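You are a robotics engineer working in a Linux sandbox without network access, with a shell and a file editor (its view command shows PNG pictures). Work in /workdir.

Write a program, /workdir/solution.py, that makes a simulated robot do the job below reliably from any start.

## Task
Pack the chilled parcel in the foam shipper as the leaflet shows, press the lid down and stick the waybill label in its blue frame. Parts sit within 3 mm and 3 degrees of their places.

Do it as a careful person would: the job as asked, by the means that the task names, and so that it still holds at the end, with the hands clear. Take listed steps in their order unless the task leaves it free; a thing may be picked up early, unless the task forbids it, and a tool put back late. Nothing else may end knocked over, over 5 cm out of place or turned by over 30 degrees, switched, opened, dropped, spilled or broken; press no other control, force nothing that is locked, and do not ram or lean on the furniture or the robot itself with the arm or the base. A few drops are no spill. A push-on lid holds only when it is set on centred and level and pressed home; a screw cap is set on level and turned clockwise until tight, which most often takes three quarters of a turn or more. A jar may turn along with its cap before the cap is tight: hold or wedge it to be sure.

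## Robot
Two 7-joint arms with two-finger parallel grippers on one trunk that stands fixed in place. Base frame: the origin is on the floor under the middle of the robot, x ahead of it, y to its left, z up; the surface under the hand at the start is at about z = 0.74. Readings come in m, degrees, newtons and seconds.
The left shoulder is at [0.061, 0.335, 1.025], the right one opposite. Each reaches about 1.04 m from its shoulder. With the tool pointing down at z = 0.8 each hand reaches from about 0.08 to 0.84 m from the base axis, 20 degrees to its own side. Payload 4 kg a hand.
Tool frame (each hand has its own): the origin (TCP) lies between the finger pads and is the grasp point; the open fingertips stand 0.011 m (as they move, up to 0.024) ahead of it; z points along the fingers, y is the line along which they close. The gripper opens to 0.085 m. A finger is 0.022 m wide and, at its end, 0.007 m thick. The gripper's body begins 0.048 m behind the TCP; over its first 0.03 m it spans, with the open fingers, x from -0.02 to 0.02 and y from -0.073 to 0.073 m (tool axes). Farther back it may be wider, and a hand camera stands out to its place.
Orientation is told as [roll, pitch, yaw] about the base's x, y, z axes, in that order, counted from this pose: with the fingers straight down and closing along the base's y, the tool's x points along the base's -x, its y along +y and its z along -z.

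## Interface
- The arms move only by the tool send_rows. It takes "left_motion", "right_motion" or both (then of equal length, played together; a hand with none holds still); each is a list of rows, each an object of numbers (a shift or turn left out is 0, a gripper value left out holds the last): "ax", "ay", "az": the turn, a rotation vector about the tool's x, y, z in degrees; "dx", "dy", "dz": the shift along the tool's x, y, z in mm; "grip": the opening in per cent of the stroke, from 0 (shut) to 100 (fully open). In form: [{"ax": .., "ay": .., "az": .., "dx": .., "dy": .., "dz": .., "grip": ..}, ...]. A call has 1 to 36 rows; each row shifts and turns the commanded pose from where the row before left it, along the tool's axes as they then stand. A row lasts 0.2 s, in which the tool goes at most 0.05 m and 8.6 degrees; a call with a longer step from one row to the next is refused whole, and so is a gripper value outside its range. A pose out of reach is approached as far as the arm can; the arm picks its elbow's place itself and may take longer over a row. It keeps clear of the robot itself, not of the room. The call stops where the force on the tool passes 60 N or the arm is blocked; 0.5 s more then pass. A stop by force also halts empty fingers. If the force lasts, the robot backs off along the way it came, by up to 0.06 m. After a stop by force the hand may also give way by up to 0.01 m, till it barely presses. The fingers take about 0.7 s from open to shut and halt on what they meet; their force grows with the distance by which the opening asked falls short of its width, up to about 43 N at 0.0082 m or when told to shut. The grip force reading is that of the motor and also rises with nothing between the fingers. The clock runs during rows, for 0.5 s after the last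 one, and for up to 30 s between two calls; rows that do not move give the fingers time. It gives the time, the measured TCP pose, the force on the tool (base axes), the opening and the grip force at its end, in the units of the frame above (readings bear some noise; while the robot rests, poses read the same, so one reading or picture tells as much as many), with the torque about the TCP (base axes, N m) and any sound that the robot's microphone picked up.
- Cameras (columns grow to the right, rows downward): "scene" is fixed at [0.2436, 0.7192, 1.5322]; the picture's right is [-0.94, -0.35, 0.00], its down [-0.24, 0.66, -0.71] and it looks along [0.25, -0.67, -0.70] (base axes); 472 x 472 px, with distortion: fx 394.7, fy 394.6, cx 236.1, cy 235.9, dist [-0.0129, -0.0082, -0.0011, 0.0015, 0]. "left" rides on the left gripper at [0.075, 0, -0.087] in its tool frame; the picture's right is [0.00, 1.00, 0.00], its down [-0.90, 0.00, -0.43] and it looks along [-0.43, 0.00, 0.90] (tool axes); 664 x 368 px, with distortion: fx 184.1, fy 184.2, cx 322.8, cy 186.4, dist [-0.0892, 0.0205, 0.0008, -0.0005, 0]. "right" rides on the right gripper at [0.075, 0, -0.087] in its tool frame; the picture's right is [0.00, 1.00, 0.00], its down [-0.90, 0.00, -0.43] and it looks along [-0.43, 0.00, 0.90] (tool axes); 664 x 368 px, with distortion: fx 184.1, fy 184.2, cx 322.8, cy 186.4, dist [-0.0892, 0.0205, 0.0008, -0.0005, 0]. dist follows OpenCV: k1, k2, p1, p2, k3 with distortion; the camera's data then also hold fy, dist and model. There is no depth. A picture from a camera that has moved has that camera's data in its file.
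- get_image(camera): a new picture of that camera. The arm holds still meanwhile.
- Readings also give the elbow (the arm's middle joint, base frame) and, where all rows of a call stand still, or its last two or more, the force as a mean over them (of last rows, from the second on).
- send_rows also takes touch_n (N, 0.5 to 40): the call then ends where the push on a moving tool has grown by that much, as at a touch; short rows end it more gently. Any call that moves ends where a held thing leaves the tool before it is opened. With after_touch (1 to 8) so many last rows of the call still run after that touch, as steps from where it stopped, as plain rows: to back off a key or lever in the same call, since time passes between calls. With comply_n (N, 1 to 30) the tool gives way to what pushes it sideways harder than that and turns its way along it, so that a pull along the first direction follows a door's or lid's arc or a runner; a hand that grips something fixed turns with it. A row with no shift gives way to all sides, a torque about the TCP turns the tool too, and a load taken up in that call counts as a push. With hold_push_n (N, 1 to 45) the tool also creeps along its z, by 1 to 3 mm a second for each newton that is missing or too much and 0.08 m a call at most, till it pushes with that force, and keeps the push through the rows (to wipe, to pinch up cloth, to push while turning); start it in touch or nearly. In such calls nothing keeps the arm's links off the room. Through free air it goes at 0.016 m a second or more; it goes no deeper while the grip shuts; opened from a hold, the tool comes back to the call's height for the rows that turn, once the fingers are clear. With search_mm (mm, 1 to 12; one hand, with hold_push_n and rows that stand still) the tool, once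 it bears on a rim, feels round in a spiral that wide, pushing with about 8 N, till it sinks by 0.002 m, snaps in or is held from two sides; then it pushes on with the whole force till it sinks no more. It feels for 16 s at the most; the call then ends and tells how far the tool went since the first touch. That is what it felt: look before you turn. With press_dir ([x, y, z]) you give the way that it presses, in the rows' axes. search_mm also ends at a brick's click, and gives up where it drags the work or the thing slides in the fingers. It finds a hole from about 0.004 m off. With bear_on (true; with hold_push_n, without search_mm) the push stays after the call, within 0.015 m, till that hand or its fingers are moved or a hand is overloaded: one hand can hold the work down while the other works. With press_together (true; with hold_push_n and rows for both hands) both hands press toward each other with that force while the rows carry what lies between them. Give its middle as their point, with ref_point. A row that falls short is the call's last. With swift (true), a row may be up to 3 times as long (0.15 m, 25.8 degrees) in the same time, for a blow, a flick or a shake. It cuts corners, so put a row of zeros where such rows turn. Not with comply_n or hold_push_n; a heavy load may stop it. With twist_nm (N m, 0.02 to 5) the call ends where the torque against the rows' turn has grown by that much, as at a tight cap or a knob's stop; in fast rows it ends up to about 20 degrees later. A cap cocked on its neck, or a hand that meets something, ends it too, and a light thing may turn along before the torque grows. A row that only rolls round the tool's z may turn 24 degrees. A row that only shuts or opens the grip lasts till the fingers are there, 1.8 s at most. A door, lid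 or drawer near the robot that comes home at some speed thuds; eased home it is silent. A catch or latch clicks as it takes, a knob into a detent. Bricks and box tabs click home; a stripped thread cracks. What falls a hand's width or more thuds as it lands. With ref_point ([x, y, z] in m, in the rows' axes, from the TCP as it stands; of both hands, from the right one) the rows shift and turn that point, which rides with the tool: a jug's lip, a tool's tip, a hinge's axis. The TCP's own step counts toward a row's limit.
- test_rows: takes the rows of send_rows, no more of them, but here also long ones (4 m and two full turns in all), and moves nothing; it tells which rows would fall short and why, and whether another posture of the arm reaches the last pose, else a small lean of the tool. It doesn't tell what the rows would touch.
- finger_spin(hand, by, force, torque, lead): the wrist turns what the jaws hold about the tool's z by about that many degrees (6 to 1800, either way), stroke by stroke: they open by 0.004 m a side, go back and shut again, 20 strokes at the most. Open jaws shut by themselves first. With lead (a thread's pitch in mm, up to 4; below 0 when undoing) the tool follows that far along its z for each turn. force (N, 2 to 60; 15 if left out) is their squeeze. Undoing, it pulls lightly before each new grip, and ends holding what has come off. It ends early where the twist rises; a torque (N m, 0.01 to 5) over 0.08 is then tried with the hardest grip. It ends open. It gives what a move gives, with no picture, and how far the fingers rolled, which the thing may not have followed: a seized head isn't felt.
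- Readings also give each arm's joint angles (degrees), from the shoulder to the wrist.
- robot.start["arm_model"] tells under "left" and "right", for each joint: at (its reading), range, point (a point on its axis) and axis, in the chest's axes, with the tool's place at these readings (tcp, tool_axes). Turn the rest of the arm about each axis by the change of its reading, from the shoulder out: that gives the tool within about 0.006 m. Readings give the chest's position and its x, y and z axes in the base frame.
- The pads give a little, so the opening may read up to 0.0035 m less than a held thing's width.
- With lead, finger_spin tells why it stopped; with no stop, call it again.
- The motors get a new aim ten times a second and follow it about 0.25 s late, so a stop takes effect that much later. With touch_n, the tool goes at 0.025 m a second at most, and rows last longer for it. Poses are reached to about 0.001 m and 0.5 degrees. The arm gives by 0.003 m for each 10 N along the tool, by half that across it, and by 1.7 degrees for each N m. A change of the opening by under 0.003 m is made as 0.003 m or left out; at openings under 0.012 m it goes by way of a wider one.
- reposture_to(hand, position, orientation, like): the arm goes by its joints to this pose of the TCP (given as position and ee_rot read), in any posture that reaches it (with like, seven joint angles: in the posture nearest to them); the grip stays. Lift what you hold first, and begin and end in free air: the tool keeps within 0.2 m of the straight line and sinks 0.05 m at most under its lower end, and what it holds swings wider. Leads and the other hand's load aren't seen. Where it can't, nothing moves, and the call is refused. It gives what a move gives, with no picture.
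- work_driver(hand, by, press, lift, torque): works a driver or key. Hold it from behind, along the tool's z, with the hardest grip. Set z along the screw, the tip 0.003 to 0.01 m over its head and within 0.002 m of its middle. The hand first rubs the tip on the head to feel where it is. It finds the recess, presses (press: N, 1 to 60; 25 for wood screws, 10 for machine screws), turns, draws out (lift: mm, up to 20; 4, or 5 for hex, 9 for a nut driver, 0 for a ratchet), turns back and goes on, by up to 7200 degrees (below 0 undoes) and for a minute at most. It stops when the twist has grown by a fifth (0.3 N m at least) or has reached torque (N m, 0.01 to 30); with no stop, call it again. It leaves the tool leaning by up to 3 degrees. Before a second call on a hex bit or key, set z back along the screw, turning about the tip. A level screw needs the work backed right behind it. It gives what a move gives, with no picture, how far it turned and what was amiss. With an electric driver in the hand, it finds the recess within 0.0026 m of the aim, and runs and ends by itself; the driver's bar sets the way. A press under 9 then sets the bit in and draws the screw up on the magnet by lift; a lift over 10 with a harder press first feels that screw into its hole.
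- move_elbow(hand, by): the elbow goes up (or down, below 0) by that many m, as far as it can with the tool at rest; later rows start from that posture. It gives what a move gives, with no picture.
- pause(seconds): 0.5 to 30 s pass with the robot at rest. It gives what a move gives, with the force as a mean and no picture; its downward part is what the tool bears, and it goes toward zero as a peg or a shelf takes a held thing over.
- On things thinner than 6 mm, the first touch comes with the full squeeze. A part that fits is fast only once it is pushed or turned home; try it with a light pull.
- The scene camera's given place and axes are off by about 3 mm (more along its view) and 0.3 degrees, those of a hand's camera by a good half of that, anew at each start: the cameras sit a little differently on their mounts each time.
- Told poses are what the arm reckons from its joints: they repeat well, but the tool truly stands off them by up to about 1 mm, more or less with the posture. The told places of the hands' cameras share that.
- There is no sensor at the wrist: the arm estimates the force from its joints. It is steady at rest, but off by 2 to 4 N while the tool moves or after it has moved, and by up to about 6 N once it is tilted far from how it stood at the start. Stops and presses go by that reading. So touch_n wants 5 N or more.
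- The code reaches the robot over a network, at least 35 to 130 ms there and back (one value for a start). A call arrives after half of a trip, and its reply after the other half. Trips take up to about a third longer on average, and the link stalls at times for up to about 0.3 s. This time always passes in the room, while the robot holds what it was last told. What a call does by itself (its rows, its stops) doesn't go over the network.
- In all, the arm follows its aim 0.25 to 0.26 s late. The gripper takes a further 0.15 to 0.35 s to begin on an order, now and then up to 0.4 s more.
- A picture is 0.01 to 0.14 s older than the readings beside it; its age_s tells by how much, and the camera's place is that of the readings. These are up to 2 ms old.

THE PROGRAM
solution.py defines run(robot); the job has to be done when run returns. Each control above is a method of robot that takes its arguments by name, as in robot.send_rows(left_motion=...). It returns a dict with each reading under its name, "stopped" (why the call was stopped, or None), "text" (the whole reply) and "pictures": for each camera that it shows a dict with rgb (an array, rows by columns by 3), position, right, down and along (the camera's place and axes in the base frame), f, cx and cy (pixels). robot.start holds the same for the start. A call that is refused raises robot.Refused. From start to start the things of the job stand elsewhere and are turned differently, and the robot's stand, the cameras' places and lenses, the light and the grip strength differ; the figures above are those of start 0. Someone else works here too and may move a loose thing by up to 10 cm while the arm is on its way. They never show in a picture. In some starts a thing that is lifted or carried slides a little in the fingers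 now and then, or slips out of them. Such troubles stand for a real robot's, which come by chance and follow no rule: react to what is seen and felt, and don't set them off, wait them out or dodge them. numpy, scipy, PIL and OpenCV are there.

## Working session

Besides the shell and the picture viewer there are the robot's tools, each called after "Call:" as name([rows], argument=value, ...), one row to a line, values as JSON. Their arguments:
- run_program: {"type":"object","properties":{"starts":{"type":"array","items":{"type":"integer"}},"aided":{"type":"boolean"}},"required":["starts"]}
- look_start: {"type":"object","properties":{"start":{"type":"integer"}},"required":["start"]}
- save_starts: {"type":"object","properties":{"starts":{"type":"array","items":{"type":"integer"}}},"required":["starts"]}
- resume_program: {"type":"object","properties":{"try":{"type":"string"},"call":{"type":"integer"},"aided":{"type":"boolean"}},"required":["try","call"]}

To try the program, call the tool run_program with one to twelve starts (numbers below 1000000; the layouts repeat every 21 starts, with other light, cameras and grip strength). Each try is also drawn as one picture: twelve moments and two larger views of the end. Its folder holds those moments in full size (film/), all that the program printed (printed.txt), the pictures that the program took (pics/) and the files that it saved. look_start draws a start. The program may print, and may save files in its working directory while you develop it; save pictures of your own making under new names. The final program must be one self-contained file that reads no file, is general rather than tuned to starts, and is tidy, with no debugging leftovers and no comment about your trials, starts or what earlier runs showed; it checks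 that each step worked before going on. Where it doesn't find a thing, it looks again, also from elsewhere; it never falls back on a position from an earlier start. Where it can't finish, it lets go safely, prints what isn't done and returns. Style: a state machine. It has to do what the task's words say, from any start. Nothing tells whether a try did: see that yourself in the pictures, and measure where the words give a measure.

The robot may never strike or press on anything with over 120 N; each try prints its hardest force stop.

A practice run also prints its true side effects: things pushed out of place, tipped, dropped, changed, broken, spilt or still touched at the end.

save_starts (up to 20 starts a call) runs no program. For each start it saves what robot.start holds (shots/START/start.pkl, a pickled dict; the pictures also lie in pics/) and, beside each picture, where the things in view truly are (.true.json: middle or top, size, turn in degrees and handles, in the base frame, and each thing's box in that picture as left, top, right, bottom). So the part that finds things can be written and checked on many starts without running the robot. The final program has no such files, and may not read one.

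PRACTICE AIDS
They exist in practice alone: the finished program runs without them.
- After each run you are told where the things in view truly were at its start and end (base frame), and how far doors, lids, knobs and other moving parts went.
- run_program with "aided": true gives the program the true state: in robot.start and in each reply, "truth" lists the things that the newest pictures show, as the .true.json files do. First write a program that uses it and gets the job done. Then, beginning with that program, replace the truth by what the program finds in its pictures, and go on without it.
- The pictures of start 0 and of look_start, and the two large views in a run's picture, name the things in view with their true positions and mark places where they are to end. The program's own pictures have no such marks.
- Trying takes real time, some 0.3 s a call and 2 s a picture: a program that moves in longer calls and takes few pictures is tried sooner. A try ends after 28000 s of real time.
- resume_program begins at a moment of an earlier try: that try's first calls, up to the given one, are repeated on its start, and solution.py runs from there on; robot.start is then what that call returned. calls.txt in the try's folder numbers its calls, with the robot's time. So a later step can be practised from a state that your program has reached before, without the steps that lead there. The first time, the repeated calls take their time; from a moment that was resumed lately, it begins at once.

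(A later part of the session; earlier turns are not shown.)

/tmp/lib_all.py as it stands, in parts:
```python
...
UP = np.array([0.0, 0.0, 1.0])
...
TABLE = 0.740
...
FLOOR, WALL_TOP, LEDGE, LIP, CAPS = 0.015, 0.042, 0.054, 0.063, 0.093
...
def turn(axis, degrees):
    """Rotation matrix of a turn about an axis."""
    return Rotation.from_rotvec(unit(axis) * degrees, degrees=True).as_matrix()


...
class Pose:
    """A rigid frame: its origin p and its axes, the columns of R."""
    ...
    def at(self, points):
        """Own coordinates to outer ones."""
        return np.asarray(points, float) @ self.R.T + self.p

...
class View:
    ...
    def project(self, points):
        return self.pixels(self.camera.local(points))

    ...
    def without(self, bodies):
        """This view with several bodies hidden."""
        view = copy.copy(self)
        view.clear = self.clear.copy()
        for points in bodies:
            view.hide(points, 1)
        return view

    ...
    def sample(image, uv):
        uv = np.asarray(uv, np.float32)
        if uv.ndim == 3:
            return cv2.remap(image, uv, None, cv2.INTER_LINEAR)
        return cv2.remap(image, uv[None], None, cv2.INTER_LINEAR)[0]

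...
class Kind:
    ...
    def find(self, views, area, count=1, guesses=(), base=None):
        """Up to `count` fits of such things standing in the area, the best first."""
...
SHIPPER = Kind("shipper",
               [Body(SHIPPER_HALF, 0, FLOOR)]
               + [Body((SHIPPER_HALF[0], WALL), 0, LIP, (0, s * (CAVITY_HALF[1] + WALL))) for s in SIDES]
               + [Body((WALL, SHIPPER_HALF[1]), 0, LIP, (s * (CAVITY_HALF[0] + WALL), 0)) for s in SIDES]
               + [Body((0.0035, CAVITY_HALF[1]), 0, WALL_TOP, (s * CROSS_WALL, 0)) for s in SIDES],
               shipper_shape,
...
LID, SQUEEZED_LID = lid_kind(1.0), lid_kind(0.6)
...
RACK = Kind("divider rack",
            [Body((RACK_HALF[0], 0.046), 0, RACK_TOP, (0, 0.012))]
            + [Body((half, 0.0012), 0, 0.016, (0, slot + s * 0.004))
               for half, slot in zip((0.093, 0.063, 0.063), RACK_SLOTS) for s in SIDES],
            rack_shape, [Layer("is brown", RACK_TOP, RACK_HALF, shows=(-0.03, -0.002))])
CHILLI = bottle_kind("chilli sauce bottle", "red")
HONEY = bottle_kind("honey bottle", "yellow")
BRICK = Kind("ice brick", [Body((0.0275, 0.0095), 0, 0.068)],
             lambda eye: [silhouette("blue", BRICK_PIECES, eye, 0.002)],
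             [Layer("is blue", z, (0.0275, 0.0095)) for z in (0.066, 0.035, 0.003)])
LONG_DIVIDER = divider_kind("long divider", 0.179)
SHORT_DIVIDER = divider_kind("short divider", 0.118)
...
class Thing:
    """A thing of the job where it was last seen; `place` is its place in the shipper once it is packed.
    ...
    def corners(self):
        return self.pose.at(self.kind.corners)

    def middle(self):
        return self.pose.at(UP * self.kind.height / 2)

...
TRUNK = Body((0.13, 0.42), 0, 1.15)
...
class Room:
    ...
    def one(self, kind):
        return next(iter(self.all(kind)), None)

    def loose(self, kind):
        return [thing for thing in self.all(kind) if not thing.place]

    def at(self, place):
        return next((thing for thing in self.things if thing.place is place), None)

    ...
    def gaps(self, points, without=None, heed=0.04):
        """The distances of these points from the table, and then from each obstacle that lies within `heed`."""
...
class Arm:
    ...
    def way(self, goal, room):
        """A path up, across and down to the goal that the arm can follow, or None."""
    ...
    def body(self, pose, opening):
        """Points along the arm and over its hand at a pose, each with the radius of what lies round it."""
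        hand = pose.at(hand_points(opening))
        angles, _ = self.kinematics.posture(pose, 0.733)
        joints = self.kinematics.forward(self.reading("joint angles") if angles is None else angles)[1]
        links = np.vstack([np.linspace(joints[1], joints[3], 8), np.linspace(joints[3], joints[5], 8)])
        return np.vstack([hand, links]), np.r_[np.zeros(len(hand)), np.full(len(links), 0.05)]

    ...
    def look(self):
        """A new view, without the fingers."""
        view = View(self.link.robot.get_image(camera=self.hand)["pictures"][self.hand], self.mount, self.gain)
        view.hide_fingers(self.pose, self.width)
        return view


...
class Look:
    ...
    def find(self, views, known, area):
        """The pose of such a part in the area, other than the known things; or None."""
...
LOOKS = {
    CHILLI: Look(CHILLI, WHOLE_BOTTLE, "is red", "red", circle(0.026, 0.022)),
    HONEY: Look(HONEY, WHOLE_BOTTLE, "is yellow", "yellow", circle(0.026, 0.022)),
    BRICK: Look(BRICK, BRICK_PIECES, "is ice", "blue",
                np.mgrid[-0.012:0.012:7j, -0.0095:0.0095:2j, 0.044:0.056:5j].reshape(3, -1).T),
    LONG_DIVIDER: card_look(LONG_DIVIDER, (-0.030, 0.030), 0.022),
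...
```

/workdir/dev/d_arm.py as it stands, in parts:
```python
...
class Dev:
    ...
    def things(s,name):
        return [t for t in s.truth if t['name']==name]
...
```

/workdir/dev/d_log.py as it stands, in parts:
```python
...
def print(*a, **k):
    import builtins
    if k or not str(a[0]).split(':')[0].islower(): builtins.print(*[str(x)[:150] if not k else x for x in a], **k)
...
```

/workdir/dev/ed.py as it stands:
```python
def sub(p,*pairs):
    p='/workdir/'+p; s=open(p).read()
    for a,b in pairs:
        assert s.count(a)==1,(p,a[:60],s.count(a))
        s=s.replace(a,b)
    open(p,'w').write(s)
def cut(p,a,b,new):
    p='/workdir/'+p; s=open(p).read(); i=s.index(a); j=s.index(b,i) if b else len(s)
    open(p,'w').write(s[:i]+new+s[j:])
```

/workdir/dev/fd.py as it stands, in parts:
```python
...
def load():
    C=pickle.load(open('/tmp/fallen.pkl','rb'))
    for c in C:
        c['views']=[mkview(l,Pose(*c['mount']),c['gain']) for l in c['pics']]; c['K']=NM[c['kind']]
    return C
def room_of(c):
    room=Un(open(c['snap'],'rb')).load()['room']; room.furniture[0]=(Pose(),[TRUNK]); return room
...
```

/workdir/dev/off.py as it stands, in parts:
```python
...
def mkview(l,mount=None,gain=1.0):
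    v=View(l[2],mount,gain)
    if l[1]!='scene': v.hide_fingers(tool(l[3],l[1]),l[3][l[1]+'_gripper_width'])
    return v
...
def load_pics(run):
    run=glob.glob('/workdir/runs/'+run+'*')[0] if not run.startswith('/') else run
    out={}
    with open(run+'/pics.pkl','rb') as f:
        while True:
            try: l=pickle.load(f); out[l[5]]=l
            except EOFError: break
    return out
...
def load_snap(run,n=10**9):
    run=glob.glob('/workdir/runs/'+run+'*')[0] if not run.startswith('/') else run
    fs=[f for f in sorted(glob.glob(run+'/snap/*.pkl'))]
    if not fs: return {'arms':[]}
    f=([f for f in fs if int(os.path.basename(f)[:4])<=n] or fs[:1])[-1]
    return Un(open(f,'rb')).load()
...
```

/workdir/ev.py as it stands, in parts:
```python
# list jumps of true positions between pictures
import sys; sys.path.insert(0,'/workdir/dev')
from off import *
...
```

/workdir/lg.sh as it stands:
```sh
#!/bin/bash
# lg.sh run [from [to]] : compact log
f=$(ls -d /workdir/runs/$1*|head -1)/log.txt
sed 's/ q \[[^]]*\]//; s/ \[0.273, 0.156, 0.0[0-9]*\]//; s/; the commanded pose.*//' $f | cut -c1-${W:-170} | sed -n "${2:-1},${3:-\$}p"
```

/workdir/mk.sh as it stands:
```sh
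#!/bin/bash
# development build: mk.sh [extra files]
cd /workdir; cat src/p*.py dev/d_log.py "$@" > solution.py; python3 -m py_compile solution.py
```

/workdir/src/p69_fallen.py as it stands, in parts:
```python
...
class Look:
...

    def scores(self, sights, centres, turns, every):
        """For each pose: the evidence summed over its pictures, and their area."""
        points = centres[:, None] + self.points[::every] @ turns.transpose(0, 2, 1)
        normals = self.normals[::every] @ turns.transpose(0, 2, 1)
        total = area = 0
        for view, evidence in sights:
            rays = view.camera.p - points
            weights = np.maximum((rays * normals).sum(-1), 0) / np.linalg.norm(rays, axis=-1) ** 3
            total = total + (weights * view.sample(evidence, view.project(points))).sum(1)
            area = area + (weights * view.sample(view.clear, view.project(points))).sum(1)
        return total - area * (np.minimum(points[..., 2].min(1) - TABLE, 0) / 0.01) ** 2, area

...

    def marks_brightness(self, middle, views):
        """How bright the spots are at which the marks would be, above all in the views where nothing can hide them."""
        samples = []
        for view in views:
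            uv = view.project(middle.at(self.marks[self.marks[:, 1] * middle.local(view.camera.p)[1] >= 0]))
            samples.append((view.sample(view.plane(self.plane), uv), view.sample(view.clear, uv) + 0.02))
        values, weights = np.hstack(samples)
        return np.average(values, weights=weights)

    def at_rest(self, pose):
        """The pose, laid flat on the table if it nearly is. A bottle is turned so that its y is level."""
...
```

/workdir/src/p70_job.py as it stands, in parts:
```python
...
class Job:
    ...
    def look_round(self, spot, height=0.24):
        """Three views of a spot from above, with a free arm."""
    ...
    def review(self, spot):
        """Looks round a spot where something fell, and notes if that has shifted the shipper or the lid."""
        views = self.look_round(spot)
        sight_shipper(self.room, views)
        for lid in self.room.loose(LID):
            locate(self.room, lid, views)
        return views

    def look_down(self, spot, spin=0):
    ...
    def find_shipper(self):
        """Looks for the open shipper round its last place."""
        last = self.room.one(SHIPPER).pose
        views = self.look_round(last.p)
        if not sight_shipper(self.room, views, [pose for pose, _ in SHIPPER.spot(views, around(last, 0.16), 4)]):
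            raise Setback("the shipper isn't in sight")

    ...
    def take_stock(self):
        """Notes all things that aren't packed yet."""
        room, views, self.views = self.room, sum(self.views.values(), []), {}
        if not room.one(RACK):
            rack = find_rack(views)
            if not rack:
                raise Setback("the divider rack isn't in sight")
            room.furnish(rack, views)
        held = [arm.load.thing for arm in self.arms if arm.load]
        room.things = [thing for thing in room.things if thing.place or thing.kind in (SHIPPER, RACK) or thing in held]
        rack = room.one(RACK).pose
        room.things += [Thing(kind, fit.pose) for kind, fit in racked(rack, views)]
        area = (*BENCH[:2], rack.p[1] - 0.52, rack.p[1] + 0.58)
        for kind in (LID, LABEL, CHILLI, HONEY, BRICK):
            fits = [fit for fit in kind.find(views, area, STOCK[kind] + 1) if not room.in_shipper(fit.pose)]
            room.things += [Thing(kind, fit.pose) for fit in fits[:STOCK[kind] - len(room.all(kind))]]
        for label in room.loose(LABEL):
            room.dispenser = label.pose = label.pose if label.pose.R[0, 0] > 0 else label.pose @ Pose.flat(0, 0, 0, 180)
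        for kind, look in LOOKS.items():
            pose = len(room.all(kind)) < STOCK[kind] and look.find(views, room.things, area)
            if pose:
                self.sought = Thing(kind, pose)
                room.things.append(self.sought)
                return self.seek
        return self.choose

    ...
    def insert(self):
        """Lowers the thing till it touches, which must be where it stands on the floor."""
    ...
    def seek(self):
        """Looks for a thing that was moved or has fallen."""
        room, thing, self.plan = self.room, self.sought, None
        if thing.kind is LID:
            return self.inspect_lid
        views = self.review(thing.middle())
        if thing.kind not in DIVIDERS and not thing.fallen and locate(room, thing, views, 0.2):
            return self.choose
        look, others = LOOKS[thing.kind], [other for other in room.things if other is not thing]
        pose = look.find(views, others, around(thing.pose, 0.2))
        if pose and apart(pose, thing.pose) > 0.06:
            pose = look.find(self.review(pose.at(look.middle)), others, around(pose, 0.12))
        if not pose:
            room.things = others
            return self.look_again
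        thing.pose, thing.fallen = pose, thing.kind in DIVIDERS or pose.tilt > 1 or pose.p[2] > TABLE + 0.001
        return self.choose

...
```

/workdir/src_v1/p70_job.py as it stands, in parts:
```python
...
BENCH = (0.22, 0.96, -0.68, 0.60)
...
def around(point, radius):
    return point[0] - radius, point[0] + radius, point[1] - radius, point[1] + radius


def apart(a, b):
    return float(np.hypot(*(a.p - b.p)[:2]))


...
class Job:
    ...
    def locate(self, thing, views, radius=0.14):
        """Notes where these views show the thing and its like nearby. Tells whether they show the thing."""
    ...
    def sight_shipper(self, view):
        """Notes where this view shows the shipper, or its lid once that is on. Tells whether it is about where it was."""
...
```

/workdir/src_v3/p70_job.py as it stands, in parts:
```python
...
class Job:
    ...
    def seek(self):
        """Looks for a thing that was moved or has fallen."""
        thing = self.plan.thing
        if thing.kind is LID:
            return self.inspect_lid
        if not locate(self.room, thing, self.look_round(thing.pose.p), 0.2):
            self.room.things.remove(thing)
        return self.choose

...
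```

Call:
resume_program(try="061_start2", call=50, aided=true)

```text
start 2: the program ran to its end; ended at 204 s after 86 calls; force stops 0; side effects: none; picture: runs/068_start2/film.png
truly, at the start (base frame, m): foam shipper middle [0.561, 0.026, 0.771], turned -87.0 degrees; long divider middle [0.763, 0.03, 0.767], turned -90.0 degrees; short divider middle [0.725, 0.03, 0.767], turned -90.0 degrees; short divider middle [0.687, 0.03, 0.767], turned -90.0 degrees; chilli sauce bottle middle [0.422, 0.01, 0.779], turned -167.0 degrees; honey bottle middle [0.737, -0.107, 0.779], turned 84.0 degrees; chilli sauce bottle middle [0.339, -0.149, 0.779], turned -109.0 degrees; chilli sauce bottle middle [0.596, -0.3, 0.779], turned 48.0 degrees; honey bottle middle [0.382, -0.304, 0.779], turned 31.0 degrees; chilli sauce bottle middle [0.56, -0.178, 0.779], turned 51.0 degrees; ice brick middle [0.282, 0.392, 0.774], turned 115.0 degrees; ice brick middle [0.372, 0.167, 0.774], turned -54.0 degrees; ice brick middle [0.621, 0.412, 0.774], turned -106.0 degrees; ice brick middle [0.832, 0.371, 0.774], turned 43.0 degrees; foam lid middle [0.639, 0.281, 0.777], turned 0.0 degrees; waybill label middle [0.739, -0.231, 0.815], turned -89.0 degrees
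truly, at the end (base frame, m): foam shipper middle [0.553, 0.023, 0.771], turned -89.0 degrees; long divider middle [0.554, 0.024, 0.777], turned 91.0 degrees; short divider middle [0.725, 0.03, 0.767], turned -90.0 degrees; short divider middle [0.687, 0.03, 0.767], turned -90.0 degrees; chilli sauce bottle middle [0.422, 0.01, 0.779], turned -167.0 degrees; honey bottle middle [0.737, -0.107, 0.779], turned 84.0 degrees; chilli sauce bottle middle [0.339, -0.149, 0.779], turned -109.0 degrees; chilli sauce bottle middle [0.596, -0.3, 0.779], turned 48.0 degrees; honey bottle middle [0.382, -0.304, 0.779], turned 31.0 degrees; chilli sauce bottle middle [0.56, -0.178, 0.779], turned 51.0 degrees; ice brick middle [0.282, 0.392, 0.774], turned 115.0 degrees; ice brick middle [0.372, 0.167, 0.774], turned -54.0 degrees; ice brick middle [0.621, 0.412, 0.774], turned -106.0 degrees; ice brick middle [0.832, 0.371, 0.774], turned 43.0 degrees; foam lid middle [0.639, 0.281, 0.777], turned 0.0 degrees; waybill label middle [0.739, -0.231, 0.815], turned -89.0 degrees
```

```bash
cd /workdir; ./lg.sh 068 | grep -v "pic [a-z]*$" | tail -n +10
```

```text
== choose #68 t84.3 
     FOUND long divider [0.65, 0.026, 0.76] tilt 27 True ('err', [0.5, 0.5, -0.3], 'tilt', 31)
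== drag #68 t84.3 
  #70 t93.6 send_ l n12 [0.6522, 0.1309, 0.7942] F [-0.2, -0.4, -0.1] w 0.0 24.8 
  #71 t97.0 send_ l n17 [0.6527, 0.1309, 0.7639] F [-1.7, -0.5, 0.6] w 0.0 25.6 stopped in row 14 (left hand): the force on the tool changed by as much as was asked
  #72 t102.6 send_ l n25 [0.6608, 0.0143, 0.7639] F [0.2, 4.5, 7.9] w 0.0 25.0 
  #73 t103.8 send_ l n3 [0.6592, 0.0116, 0.8081] F [0.3, 0.4, 0.2] w 0.0 24.7 
== seek #73 t103.8 
  #75 t107.6 send_ l n15 [0.7194, 0.0611, 0.8899] F [-0.3, 0.1, -0.8] w 0.0851 0.1 
  #78 t109.4 send_ l n5 [0.5977, -0.0609, 0.9051] F [0.7, 0.0, 1.7] w 0.0851 0.1 
  #81 t111.3 send_ l n4 [0.4901, -0.0706, 0.889] F [-0.8, 1.4, 0.1] w 0.0851 0.1 
     fit[sight_shipper] share 0.47 n276 shift [3.6, -2.5, 0.0] turn 1.6
== choose #82 t111.3 
     FOUND long divider [0.657, -0.081, 0.741] tilt 90 True ('err', [-0.2, -1.2, -0.5], 'tilt', 90)
== approach #82 t111.3 long divider right pitch 0 lean 0 depth 40 cost 15
  #84 t122.0 send_ l n13 [0.4186, 0.4493, 1.0205] F [0.2, 0.2, -0.6] w 0.0851 0.0 
  #86 t125.7 send_ r n15 [0.6573, -0.1464, 0.8181] F [0.8, -0.6, -1.0] w 0.0611 0.1 
== take #86 t125.7 
  #87 t126.7 send_ r n2 [0.6574, -0.1463, 0.8052] F [0.2, -0.6, 0.9] w 0.0611 0.1 
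  #88 t129.5 send_ r n11 [0.6575, -0.1465, 0.7601] F [-0.7, -0.3, 1.1] w 0.0611 0.2 
  #89 t130.5 send_ r n2 [0.6573, -0.1465, 0.7614] F [-1.0, -1.1, 0.4] w 0.0611 0.1 
  #90 t131.5 send_ r n2 [0.6587, -0.1464, 0.7609] F [0.0, -0.8, 0.8] w 0.0611 0.1 
  #91 t133.4 send_ r n1 [0.6587, -0.1464, 0.7625] F [0.6, -1.5, 1.2] w 0.044 30.5 
  #92 t134.8 send_ r n4 [0.6579, -0.1468, 0.7813] F [0.1, -0.7, -1.4] w 0.044 30.7 
== carry #92 t134.8 
== hand_over #92 t134.8 
  #94 t140.2 send_ r n23 [0.4975, -0.0143, 0.9844] F [1.9, 0.3, -1.0] w 0.044 30.3 
  #96 t143.0 send_ l n10 [0.571, 0.0745, 1.0339] F [0.5, -1.0, -0.9] w 0.0203 0.0 
  #97 t144.2 send_ l n3 [0.5668, 0.0463, 1.0054] F [0.4, -1.4, 0.1] w 0.0203 0.1 
  #98 t147.0 send_ l n11 [0.5612, 0.0114, 0.9704] F [1.6, -0.4, -0.1] w 0.0203 0.0 
  #99 t148.2 send_ l n1 [0.5612, 0.0115, 0.9703] F [1.4, -0.3, 0.2] w 0.0029 26.2 
  #100 t149.5 send_ r n1 [0.4975, -0.0142, 0.9843] F [2.5, 1.3, -1.1] w 0.0547 0.0 
  #101 t151.9 send_ r n9 [0.5069, -0.0709, 1.0409] F [1.4, 0.6, -2.7] w 0.0547 0.1 
== carry #101 t151.9 
  #103 t154.6 send_ r n10 [0.4202, -0.4495, 1.021] F [0.3, -1.2, 1.6] w 0.0848 0.0 
== show_divider #103 t154.6 
  #105 t157.3 send_ l n9 [0.5495, -0.0005, 0.928] F [1.1, 0.8, -0.6] w 0.0029 25.7 
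  #107 t162.5 send_ r n22 [0.5944, -0.1638, 0.93] F [0.5, -2.4, -0.3] w 0.0848 0.0 
  #108 pic right | true-believed tool [-1.6, 0.8, -1.0] yaw -0.1 tilt 0 | shipper [-7.9, -2.6] -2.0
     fit[align_on_finger] share 0.71 n52 shift [-0.3, -0.1, -0.0] turn 0.0
     fit[note_slide] share 0.96 n134 shift [-0.7, -1.2, 0.7] turn 0.2
     fit[note_slide] share 0.96 n134 shift [-0.7, -1.3, 0.7] turn 0.2
     fit[note_slide] share 0.96 n134 shift [-0.7, -1.2, 0.7] turn 0.2
== carry #108 t162.5 
  #110 t167.8 send_ r n22 [0.421, -0.4498, 1.0208] F [-0.7, -0.4, 1.3] w 0.0848 0.0 
  #112 t171.3 send_ l n14 [0.5608, 0.0253, 0.8938] F [0.7, 0.1, -1.5] w 0.0029 26.0 
  #113 pic left | true-believed tool [-0.1, 0.8, -2.5] yaw 0.3 tilt 0 | shipper [-7.9, -2.6] -2.0
     fit[sight_shipper] share 0.32 n178 shift [-4.9, -2.3, 0.0] turn 0.6
== seek_shipper #113 t171.3 
  #115 t174.6 send_ l n12 [0.4199, 0.4492, 1.0215] F [-0.4, -0.5, 0.7] w 0.0029 26.4 
  #117 t177.3 send_ r n9 [0.5371, -0.1392, 0.8694] F [-0.6, -0.2, 1.3] w 0.0848 0.0 
  #118 pic right | true-believed tool [-0.2, 0.6, -2.0] yaw 0.1 tilt 0 | shipper [-7.9, -2.6] -2.0
  #120 t179.9 send_ r n6 [0.555, 0.0238, 0.9091] F [-1.4, -1.1, -1.0] w 0.0848 0.0 
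  #121 pic right | true-believed tool [-0.2, 0.4, -2.0] yaw 0.1 tilt 0 | shipper [-7.9, -2.6] -2.0
  #123 t182.4 send_ r n6 [0.4053, 0.0889, 0.869] F [0.9, -0.1, 0.0] w 0.0848 0.1 
  #124 pic right | true-believed tool [-0.3, 0.3, -2.1] yaw 0.1 tilt 0 | shipper [-7.9, -2.6] -2.0
     fit[sight_shipper] share 0.96 n563 shift [-7.1, -2.8, 0.0] turn 1.8
     fit[sight_shipper] share 0.96 n563 shift [2.1, -1.6, 0.0] turn 0.9
     fit[sight_shipper] share 0.62 n559 shift [1.5, -1.7, 0.0] turn 0.9
     fit[sight_shipper] share 0.71 n516 shift [-1.3, -0.6, 0.0] turn 0.9
     fit[sight_shipper] share 0.65 n510 shift [-0.8, 0.1, 0.0] turn 0.9
== carry #124 t182.4 
  #126 t186.4 send_ r n14 [0.4202, -0.4501, 1.0214] F [-0.1, 0.5, -0.5] w 0.0848 0.1 
  #128 t189.7 send_ l n13 [0.5527, 0.0224, 0.8936] F [0.1, -1.6, 1.1] w 0.0029 25.8 
  #129 pic left | true-believed tool [-0.0, -0.3, -1.7] yaw 0.1 tilt 0 | shipper [-0.7, 0.3] -0.1
     fit[sight_shipper] share 1.00 n176 shift [0.2, 0.4, 0.0] turn 0.1
== insert #129 t189.7 
  #130 t192.7 send_ l n11 [0.5529, 0.0233, 0.8472] F [0.5, -1.3, -1.4] w 0.0029 26.5 
  #131 t193.7 send_ l n2 [0.5541, 0.0237, 0.8471] F [0.1, -1.2, -1.5] w 0.0029 25.9 
  #132 t198.6 send_ l n23 [0.5536, 0.0238, 0.792] F [-0.3, 1.4, 0.5] w 0.0029 26.4 stopped in row 21 (left hand): the force on the tool changed by as much as was asked
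== let_go #132 t198.6 
     LETGO [0.2, 0.3, -2.3]
  #133 t199.8 send_ l n1 [0.5536, 0.0238, 0.7921] F [-0.3, 1.6, -0.1] w 0.0141 0.1 
  #134 t202.0 send_ l n8 [0.5538, 0.0237, 0.895] F [2.0, 0.3, -0.2] w 0.0141 0.0 
  #135 t203.8 send_ l n1 [0.5538, 0.0238, 0.895] F [2.1, 0.3, -0.2] w 0.0848 0.1 
== inspect #135 t203.8 
  #136 pic left | true-believed box [-0.2, -0.1, 0.0] yaw -0.1 tilt 0 | shipper [-0.9, -1.2] -0.1
     fit[sight_shipper] share 1.00 n215 shift [-0.5, 0.2, 0.0] turn 0.0
     fit[stands_packed] share 0.99 n94 shift [0.4, 0.5, 0.0] turn 0.2
== choose #136 t203.8 
== end t203.8
```

```bash
cd /workdir; python3 - <<'EOF'
import sys; sys.path.insert(0,'/workdir/dev')
from ed import *
sub('src/p70_job.py',("""        views = self.look_round(spot)
        sight_shipper(self.room, views)
        for lid in self.room.loose(LID):
            locate(self.room, lid, views)
        return views
""","""        room, views = self.room, self.look_round(spot)
        for lid in room.loose(LID):
            locate(room, lid, views)
        if not sight_shipper(room, views) and apart(room.one(SHIPPER).pose, Pose(spot)) < 0.2:
            with contextlib.suppress(Setback):
                self.find_shipper()
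        return views
"""))
EOF
cd dev; cat > t33.py <<'EOF'
from fd import *
C=load()
for i,c in enumerate(C):
    if c['earlier']: continue
    room=room_of(c); o=[]
    if c['true']: 
        pose=LOOKS[c['K']].find(c['views'],room.things,around(Pose(c['spot']),0.2)); o.append('own %.2f'%LOOKS[c['K']].score)
        if pose: room.things.append(Thing(c['K'],pose))
    for K in LOOKS:
        p=LOOKS[K].find(c['views'],room.things,around(Pose(c['spot']),0.2)); o.append('%s %.2f'%(K.name[:2],LOOKS[K].score)+(str(p.at(LOOKS[K].middle).round(2)) if p else ''))
    print(i,' '.join(o),flush=True)
EOF
cat > t34.py <<'EOF'
from off import *
for run in sorted(glob.glob('/workdir/runs/045*'))[:8]:
    P=load_pics(run); S=load_snap(run,0); S['room'].furniture[0]=(Pose(),[TRUNK]); room=S['room']
    views=[mkview(l,a.mount,a.gain) for l in P.values() if l[0]=='survey' for a in S['arms'] if a.hand==l[1]][:12]
    rack=room.one(RACK).pose; area=(*BENCH[:2], rack.p[1] - 0.52, rack.p[1] + 0.58); o=[]
    for K in (BRICK,LONG_DIVIDER,SHORT_DIVIDER,HONEY,CHILLI):
        t0=time.time(); p=LOOKS[K].find(views,room.things,area); o.append('%s %.2f'%(K.name[:2],LOOKS[K].score)+(str(p.at(LOOKS[K].middle).round(2)) if p else ''))
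        th=room.one(K); p=LOOKS[K].find(views,[t for t in room.things if t is not th],area); o.append('(%.2f %s)'%(LOOKS[K].score,p and '%.0f'%(1000*np.linalg.norm(p.at(LOOKS[K].middle)-th.middle()))))
    print(run[-7:],len(views),'%.1fs'%(time.time()-t0),' '.join(o),flush=True)
EOF
(timeout 500 python3 t34.py > /tmp/b.txt 2>&1 &); timeout 500 python3 t33.py; sleep 150; cat /tmp/b.txt
```

```text
0 own 0.28 ch 0.00 ho 0.00 ic 0.00 lo 0.14 sh 0.45[ 0.45 -0.1   0.8 ]
6 own 0.77 ch 0.00 ho -0.29 ic 0.00 lo 0.35[ 0.65 -0.13  0.82] sh 0.50[ 0.65 -0.13  0.79]
12 own 0.61 ch 0.00 ho 0.00 ic 0.24[0.51 0.23 0.84] lo 0.60[ 0.73 -0.02  0.83] sh 0.57[ 0.73 -0.    0.82]
18 own 0.72 ch -0.31 ho -0.29 ic 0.33[0.61 0.24 0.83] lo 0.08 sh 0.04
23 own 0.65 ch 0.00 ho 0.00 ic 0.21[0.73 0.1  0.82] lo 0.49[ 0.5  -0.18  0.86] sh 0.42[ 0.48 -0.16  0.82]
28 own 0.37 ch 0.00 ho 0.36[ 0.48 -0.29  0.85] ic 0.99[0.64 0.13 0.86] lo -0.00 sh 0.01
34 own 0.81 ch -0.25 ho -0.17 ic 0.32[0.63 0.05 0.93] lo 0.03 sh 0.33[ 0.63 -0.25  0.8 ]
39 own 0.66 ch 0.00 ho 0.00 ic 0.02 lo 7850.20[ 0.66 -0.21  0.76] sh 0.03
45 own 0.74 ch 0.00 ho -0.31 ic 0.04 lo 0.02 sh 0.04
51 own 0.36 ch 0.00 ho -0.31 ic 0.74[0.72 0.15 0.85] lo 0.44[ 0.39 -0.06  0.83] sh 0.36[ 0.4  -0.06  0.83]
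55 own 0.54 ch 0.00 ho 0.00 ic 0.15 lo 0.01 sh 0.01
start42 12 12.1s ic 0.00 (0.88 1) lo 0.28[0.55 0.52 0.86] (0.69 5) sh 0.38[0.54 0.58 0.79] (0.72 7) ho 0.84[0.57 0.47 0.96] (0.74 9) ch 0.00 (0.83 6)
start43 12 11.0s ic -0.09 (0.91 1) lo 0.24[0.56 0.58 0.83] (0.58 5) sh 0.53[0.58 0.63 0.76] (0.33 2) ho 0.88[0.57 0.51 0.96] (0.69 1) ch 0.79[0.42 0.7  0.87] (0.83 8)
start44 12 11.8s ic -0.05 (0.94 1) lo 0.50[0.54 0.62 0.84] (0.64 5) sh 0.01 (0.65 10) ho 0.91[0.58 0.51 0.96] (0.76 7) ch 0.86[0.4  0.75 0.84] (0.82 6)
start45 12 12.6s ic -1.00 (0.91 0) lo 0.61[0.54 0.62 0.83] (0.63 5) sh 0.27[0.59 0.63 0.76] (0.46 8) ho 0.92[0.57 0.51 0.96] (0.74 4) ch 0.00 (0.76 1)
```

```bash
cd /workdir; pkill -f t34.py; python3 - <<'EOF'
import sys; sys.path.insert(0,'/workdir/dev')
from ed import *
cut('src/p69_fallen.py','    def scores','    def marks_brightness','''    def overlaps(self, sights, centres, turns, every):
        """For each view and pose: the evidence summed over the part's picture, and that picture's area."""
        points = centres[:, None] + self.points[::every] @ turns.transpose(0, 2, 1)
        normals = self.normals[::every] @ turns.transpose(0, 2, 1)
        sunk, sums = (np.minimum(points[..., 2].min(1) - TABLE, 0) / 0.01) ** 2, []
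        for view, evidence in sights:
            rays = view.camera.p - points
            weights = np.maximum((rays * normals).sum(-1), 0) / np.linalg.norm(rays, axis=-1) ** 3
            sums.append(((weights * (view.sample(evidence, view.project(points)) - sunk[:, None])).sum(1), weights.sum(1)))
        return np.array(sums).transpose(1, 0, 2)

    def find(self, views, room, area, sought=None):
        """The pose of such a part in the area, or None. The things in the room are known, but for the sought one."""
        known = [thing for thing in room.things if thing is not sought]
        cover = [t.pose.at(body.corners) for t in known if t.kind is not RACK for body in t.kind.bodies
                 if body.corners[:, 2].max() > FLOOR]
        bare = [view.without(cover) for view in views]
        rng, maps = np.random.default_rng(0), [self.evidence(*pair, known) for pair in zip(views, bare)]
        grid = np.mgrid[area[0]:area[1]:0.008, area[2]:area[3]:0.008, TABLE:TABLE + 0.11:10j].reshape(3, -1).T
        votes = np.array([view.sample(cv2.GaussianBlur(np.maximum(image, 0), (0, 0), 4), view.project(grid.reshape(-1, 10, 3)))
                          for view, image in zip(views, maps)])
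        votes = (votes.sum(0) - votes.max(0)).ravel() ** 3 + 1e-12
        centres, turns = grid[rng.choice(len(grid), 1500, p=votes / votes.sum())], Rotation.random(1500, rng).as_matrix()
        for keep, step, blur, every in self.ROUNDS:
            sights = [(view, cv2.GaussianBlur(image, (0, 0), blur)) for view, image in zip(views, maps)]
            best = self.overlaps(sights, centres, turns, every)[0].sum(0)
            order = np.argsort(-best)[:keep]
            centres, turns, best = centres[order], turns[order], best[order]
            for _ in range(60):
                steps = step * rng.normal(size=(keep, 6)) * (rng.random((keep, 6)) < 0.5)
                tried = (np.clip(centres + steps[:, :3], grid[0], grid[-1] + 0.02 * UP),
                         turns @ Rotation.from_rotvec(steps[:, 3:] / self.levers).as_matrix())
                score = self.overlaps(sights, *tried, every)[0].sum(0)
                better = score > best
                centres[better], turns[better], best[better] = tried[0][better], tried[1][better], score[better]
        k = np.argmax(best)
        found = Pose(centres[k], turns[k])
        shown = np.sort(np.divide(*self.overlaps(sights, centres, turns, 1)[..., k]))
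        self.score = shown[-2]; self.dbg = shown[::-1][:3].round(2), round(room.gaps(found.at(self.points), sought).min(), 3)
        if shown[-2] < 0.25 or room.gaps(found.at(self.points), sought).min() > 0.012:
            return None
        ways = [found @ Pose(R=turn((1, 0, 0), flip)) for flip in (0, 180)[:2 if self.kind.period else 1]]
        return self.at_rest(min(ways, key=lambda way: self.marks_brightness(way, bare) - 20 * way.R[2, 2]) @ Pose(-self.middle))

''')
sub('src/p70_job.py',("look.find(views, room.things, area)","look.find(views, room, area)"),
("""        look, others = LOOKS[thing.kind], [other for other in room.things if other is not thing]
        pose = look.find(views, others, around(thing.pose, 0.2))
""","""        look = LOOKS[thing.kind]
        pose = look.find(views, room, around(thing.pose, 0.2), thing)
"""),
("others, around(pose, 0.12))","room, around(pose, 0.12), thing)"),
("            room.things = others\n","            room.things.remove(thing)\n"))
EOF
cd dev; sed -i "s/find(c\['views'\],room.things,/find(c['views'],room,/g" t28.py t29.py t33.py; sed -i "s/o.append('own %.2f'%LOOKS\[c\['K'\]\].score)/o.append('own %s'%(LOOKS[c['K']].dbg,))/; s/(str(p.at(LOOKS\[K\].middle).round(2)) if p else '')/(str(LOOKS[K].dbg) if LOOKS[K].score>0.15 else '')/" t33.py
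sed -i "s/find(views,room.things,area)/find(views,room,area)/; s/find(views,\[t for t in room.things if t is not th\],area)/find(views,room,area,th)/; s/\[:8\]/[:3]/" t34.py
(timeout 500 python3 t34.py > /tmp/b.txt 2>&1 &); timeout 500 python3 t33.py | sed 's/np.float64//g; s/array//g'; sleep 200; cat /tmp/b.txt
```

```text
0 own (([0.43, 0.14, 0.12]), (-0.002)) ch 0.00 ho 0.00 ic 0.00 lo 0.14 sh 0.00
6 own (([0.87, 0.73, 0.42]), (-0.002)) ch -0.26 ho -0.25 ic -0.64 lo 0.00 sh 0.00
12 own (([ 0.79,  0.78, -0.18]), (0.002)) ch 0.00 ho 0.00 ic 0.00 lo 0.00 sh 0.00
18 own (([0.79, 0.7 , 0.25]), (-0.001)) ch -0.18 ho -0.18 ic 0.00 lo -0.00 sh 0.03
23 own (([0.61, 0.55, 0.47]), (-0.0)) ch 0.00 ho 0.00 ic 0.00 lo 0.00 sh 0.04
28 own (([ 0.57,  0.43, -0.89]), (-0.0)) ch 0.00 ho 0.00 ic 0.00 lo -0.00 sh 0.01
34 own (([0.85, 0.74, 0.68]), (-0.001)) ch -0.22 ho -0.12 ic 0.00 lo 0.00 sh 0.01
39 own (([0.67, 0.67, 0.64]), (-0.002)) ch 0.00 ho 0.00 ic 0.00 lo -0.00 sh -0.00
45 own (([0.75, 0.74, 0.26]), (-0.001)) ch 0.00 ho -0.25 ic 0.00 lo -0.00 sh 0.03
51 own (([0.48, 0.29, 0.08]), (-0.001)) ch 0.00 ho -0.30 ic 0.00 lo -0.00 sh -0.00
55 own (([0.58, 0.47, 0.08]), (-0.001)) ch 0.00 ho 0.00 ic 0.00 lo -0.00 sh 0.00
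start42 12 8.3s ic 0.05 (0.89 1) lo 0.07 (0.72 6) sh 0.00 (0.76 9) ho 0.45 (0.78 7) ch -0.00 (0.80 7)
start43 12 8.0s ic 0.00 (0.94 0) lo 0.12 (0.59 5) sh 0.00 (0.71 2) ho 0.05 (0.78 1) ch 0.00 (0.91 7)
start44 12 8.6s ic 0.00 (0.92 1) lo 0.00 (0.70 5) sh 0.00 (0.81 8) ho 0.02 (0.76 7) ch 0.00 (0.83 9)
```

```bash
cd /workdir; python3 - <<'EOF'
import sys; sys.path.insert(0,'/workdir/dev')
from ed import *
sub('src/p69_fallen.py',("""        self.score = shown[-2]; self.dbg = shown[::-1][:3].round(2), round(room.gaps(found.at(self.points), sought).min(), 3)
        if shown[-2] < 0.25 or""","""        if shown[-2] < 0.12 or"""))
EOF
./mk.sh; cat dev/ev2.py
```

```text
from off import *
import re
NM={'long divider':LONG_DIVIDER,'short divider':SHORT_DIVIDER,'chilli sauce bottle':CHILLI,'honey bottle':HONEY,'ice brick':BRICK}
for d in sum([sorted(glob.glob('/workdir/runs/%s*'%r),key=lambda d:int(d.split('start')[1])) for r in sys.argv[1:]],[]):
    if not os.path.exists(d+'/pics.pkl'): print(d,'no pics'); continue
    P=load_pics(d); log=open(d+'/log.txt').read(); dev={}; lab=lid=None
    for n,l in P.items():
        T=l[4] or []; N={t['name']:t for t in T}; sh=N.get('foam shipper')
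        if l[0]=='pulltest': break
        if 'waybill label' in N and 'foam lid' in N:
            a,b=N['waybill label'],N['foam lid']; lab=(np.round(tpose(b).local(a['centre'])[:2]*1000,1).tolist(),wrap(a['yaw']+90-b['yaw'],180))
        if not sh: continue
        if 'foam lid' in N: lid=(np.round((tpose(sh).local(N['foam lid']['centre'])-[0,0,0.091])*1000,1).tolist(),N['foam lid']['tilt'])
        if 'S' not in dev: dev['S']=sh['yaw']
        F=tpose(sh)
        if abs(wrap(F.yaw-dev['S']))>90: F=F@Pose.flat(0,0,0,180)
        for t in T:
            k=NM.get(t['name'])
            if not k: continue
            q=F.local(t['centre'])
            for i,p in enumerate(PACKING):
                e=q-p.pose.at([0,0,k.height/2])
                if p.kind is k and np.hypot(*e[:2])<0.02 and abs(e[2])<0.02:
                    dev[i]=(np.linalg.norm(e)*1000,np.round(e*1000,1).tolist(),abs(wrap(tpose(t).yaw-F.yaw-p.pose.yaw,180)) if k.period else 0,t['tilt'],t['name'])
    dev.pop('S',None); w=max(dev.values(),default=None)
    pull=re.findall(r'truth foam shipper .*? tilt (\S+) (\[.*?\])',log.split('== pulltest')[1]) if '== pulltest' in log else None
    print(os.path.basename(d),'t',re.findall(r'== end t(\S+)',log),'parts',len(dev),'worst %.1f %s %s'%(w[0],w[1],w[4][:5]) if w else '','ang',max((max(v[2],v[3]) for v in dev.values()),default=0),'lid',lid,'label',lab,'pull',pull and pull[-1],'repos',log.count(' repos '))
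    for m in re.findall(r'!! setback (.*)',log): print('      !',m[:100])
    if 'Traceback' in log: print(log[log.index('Traceback'):][-400:])
```

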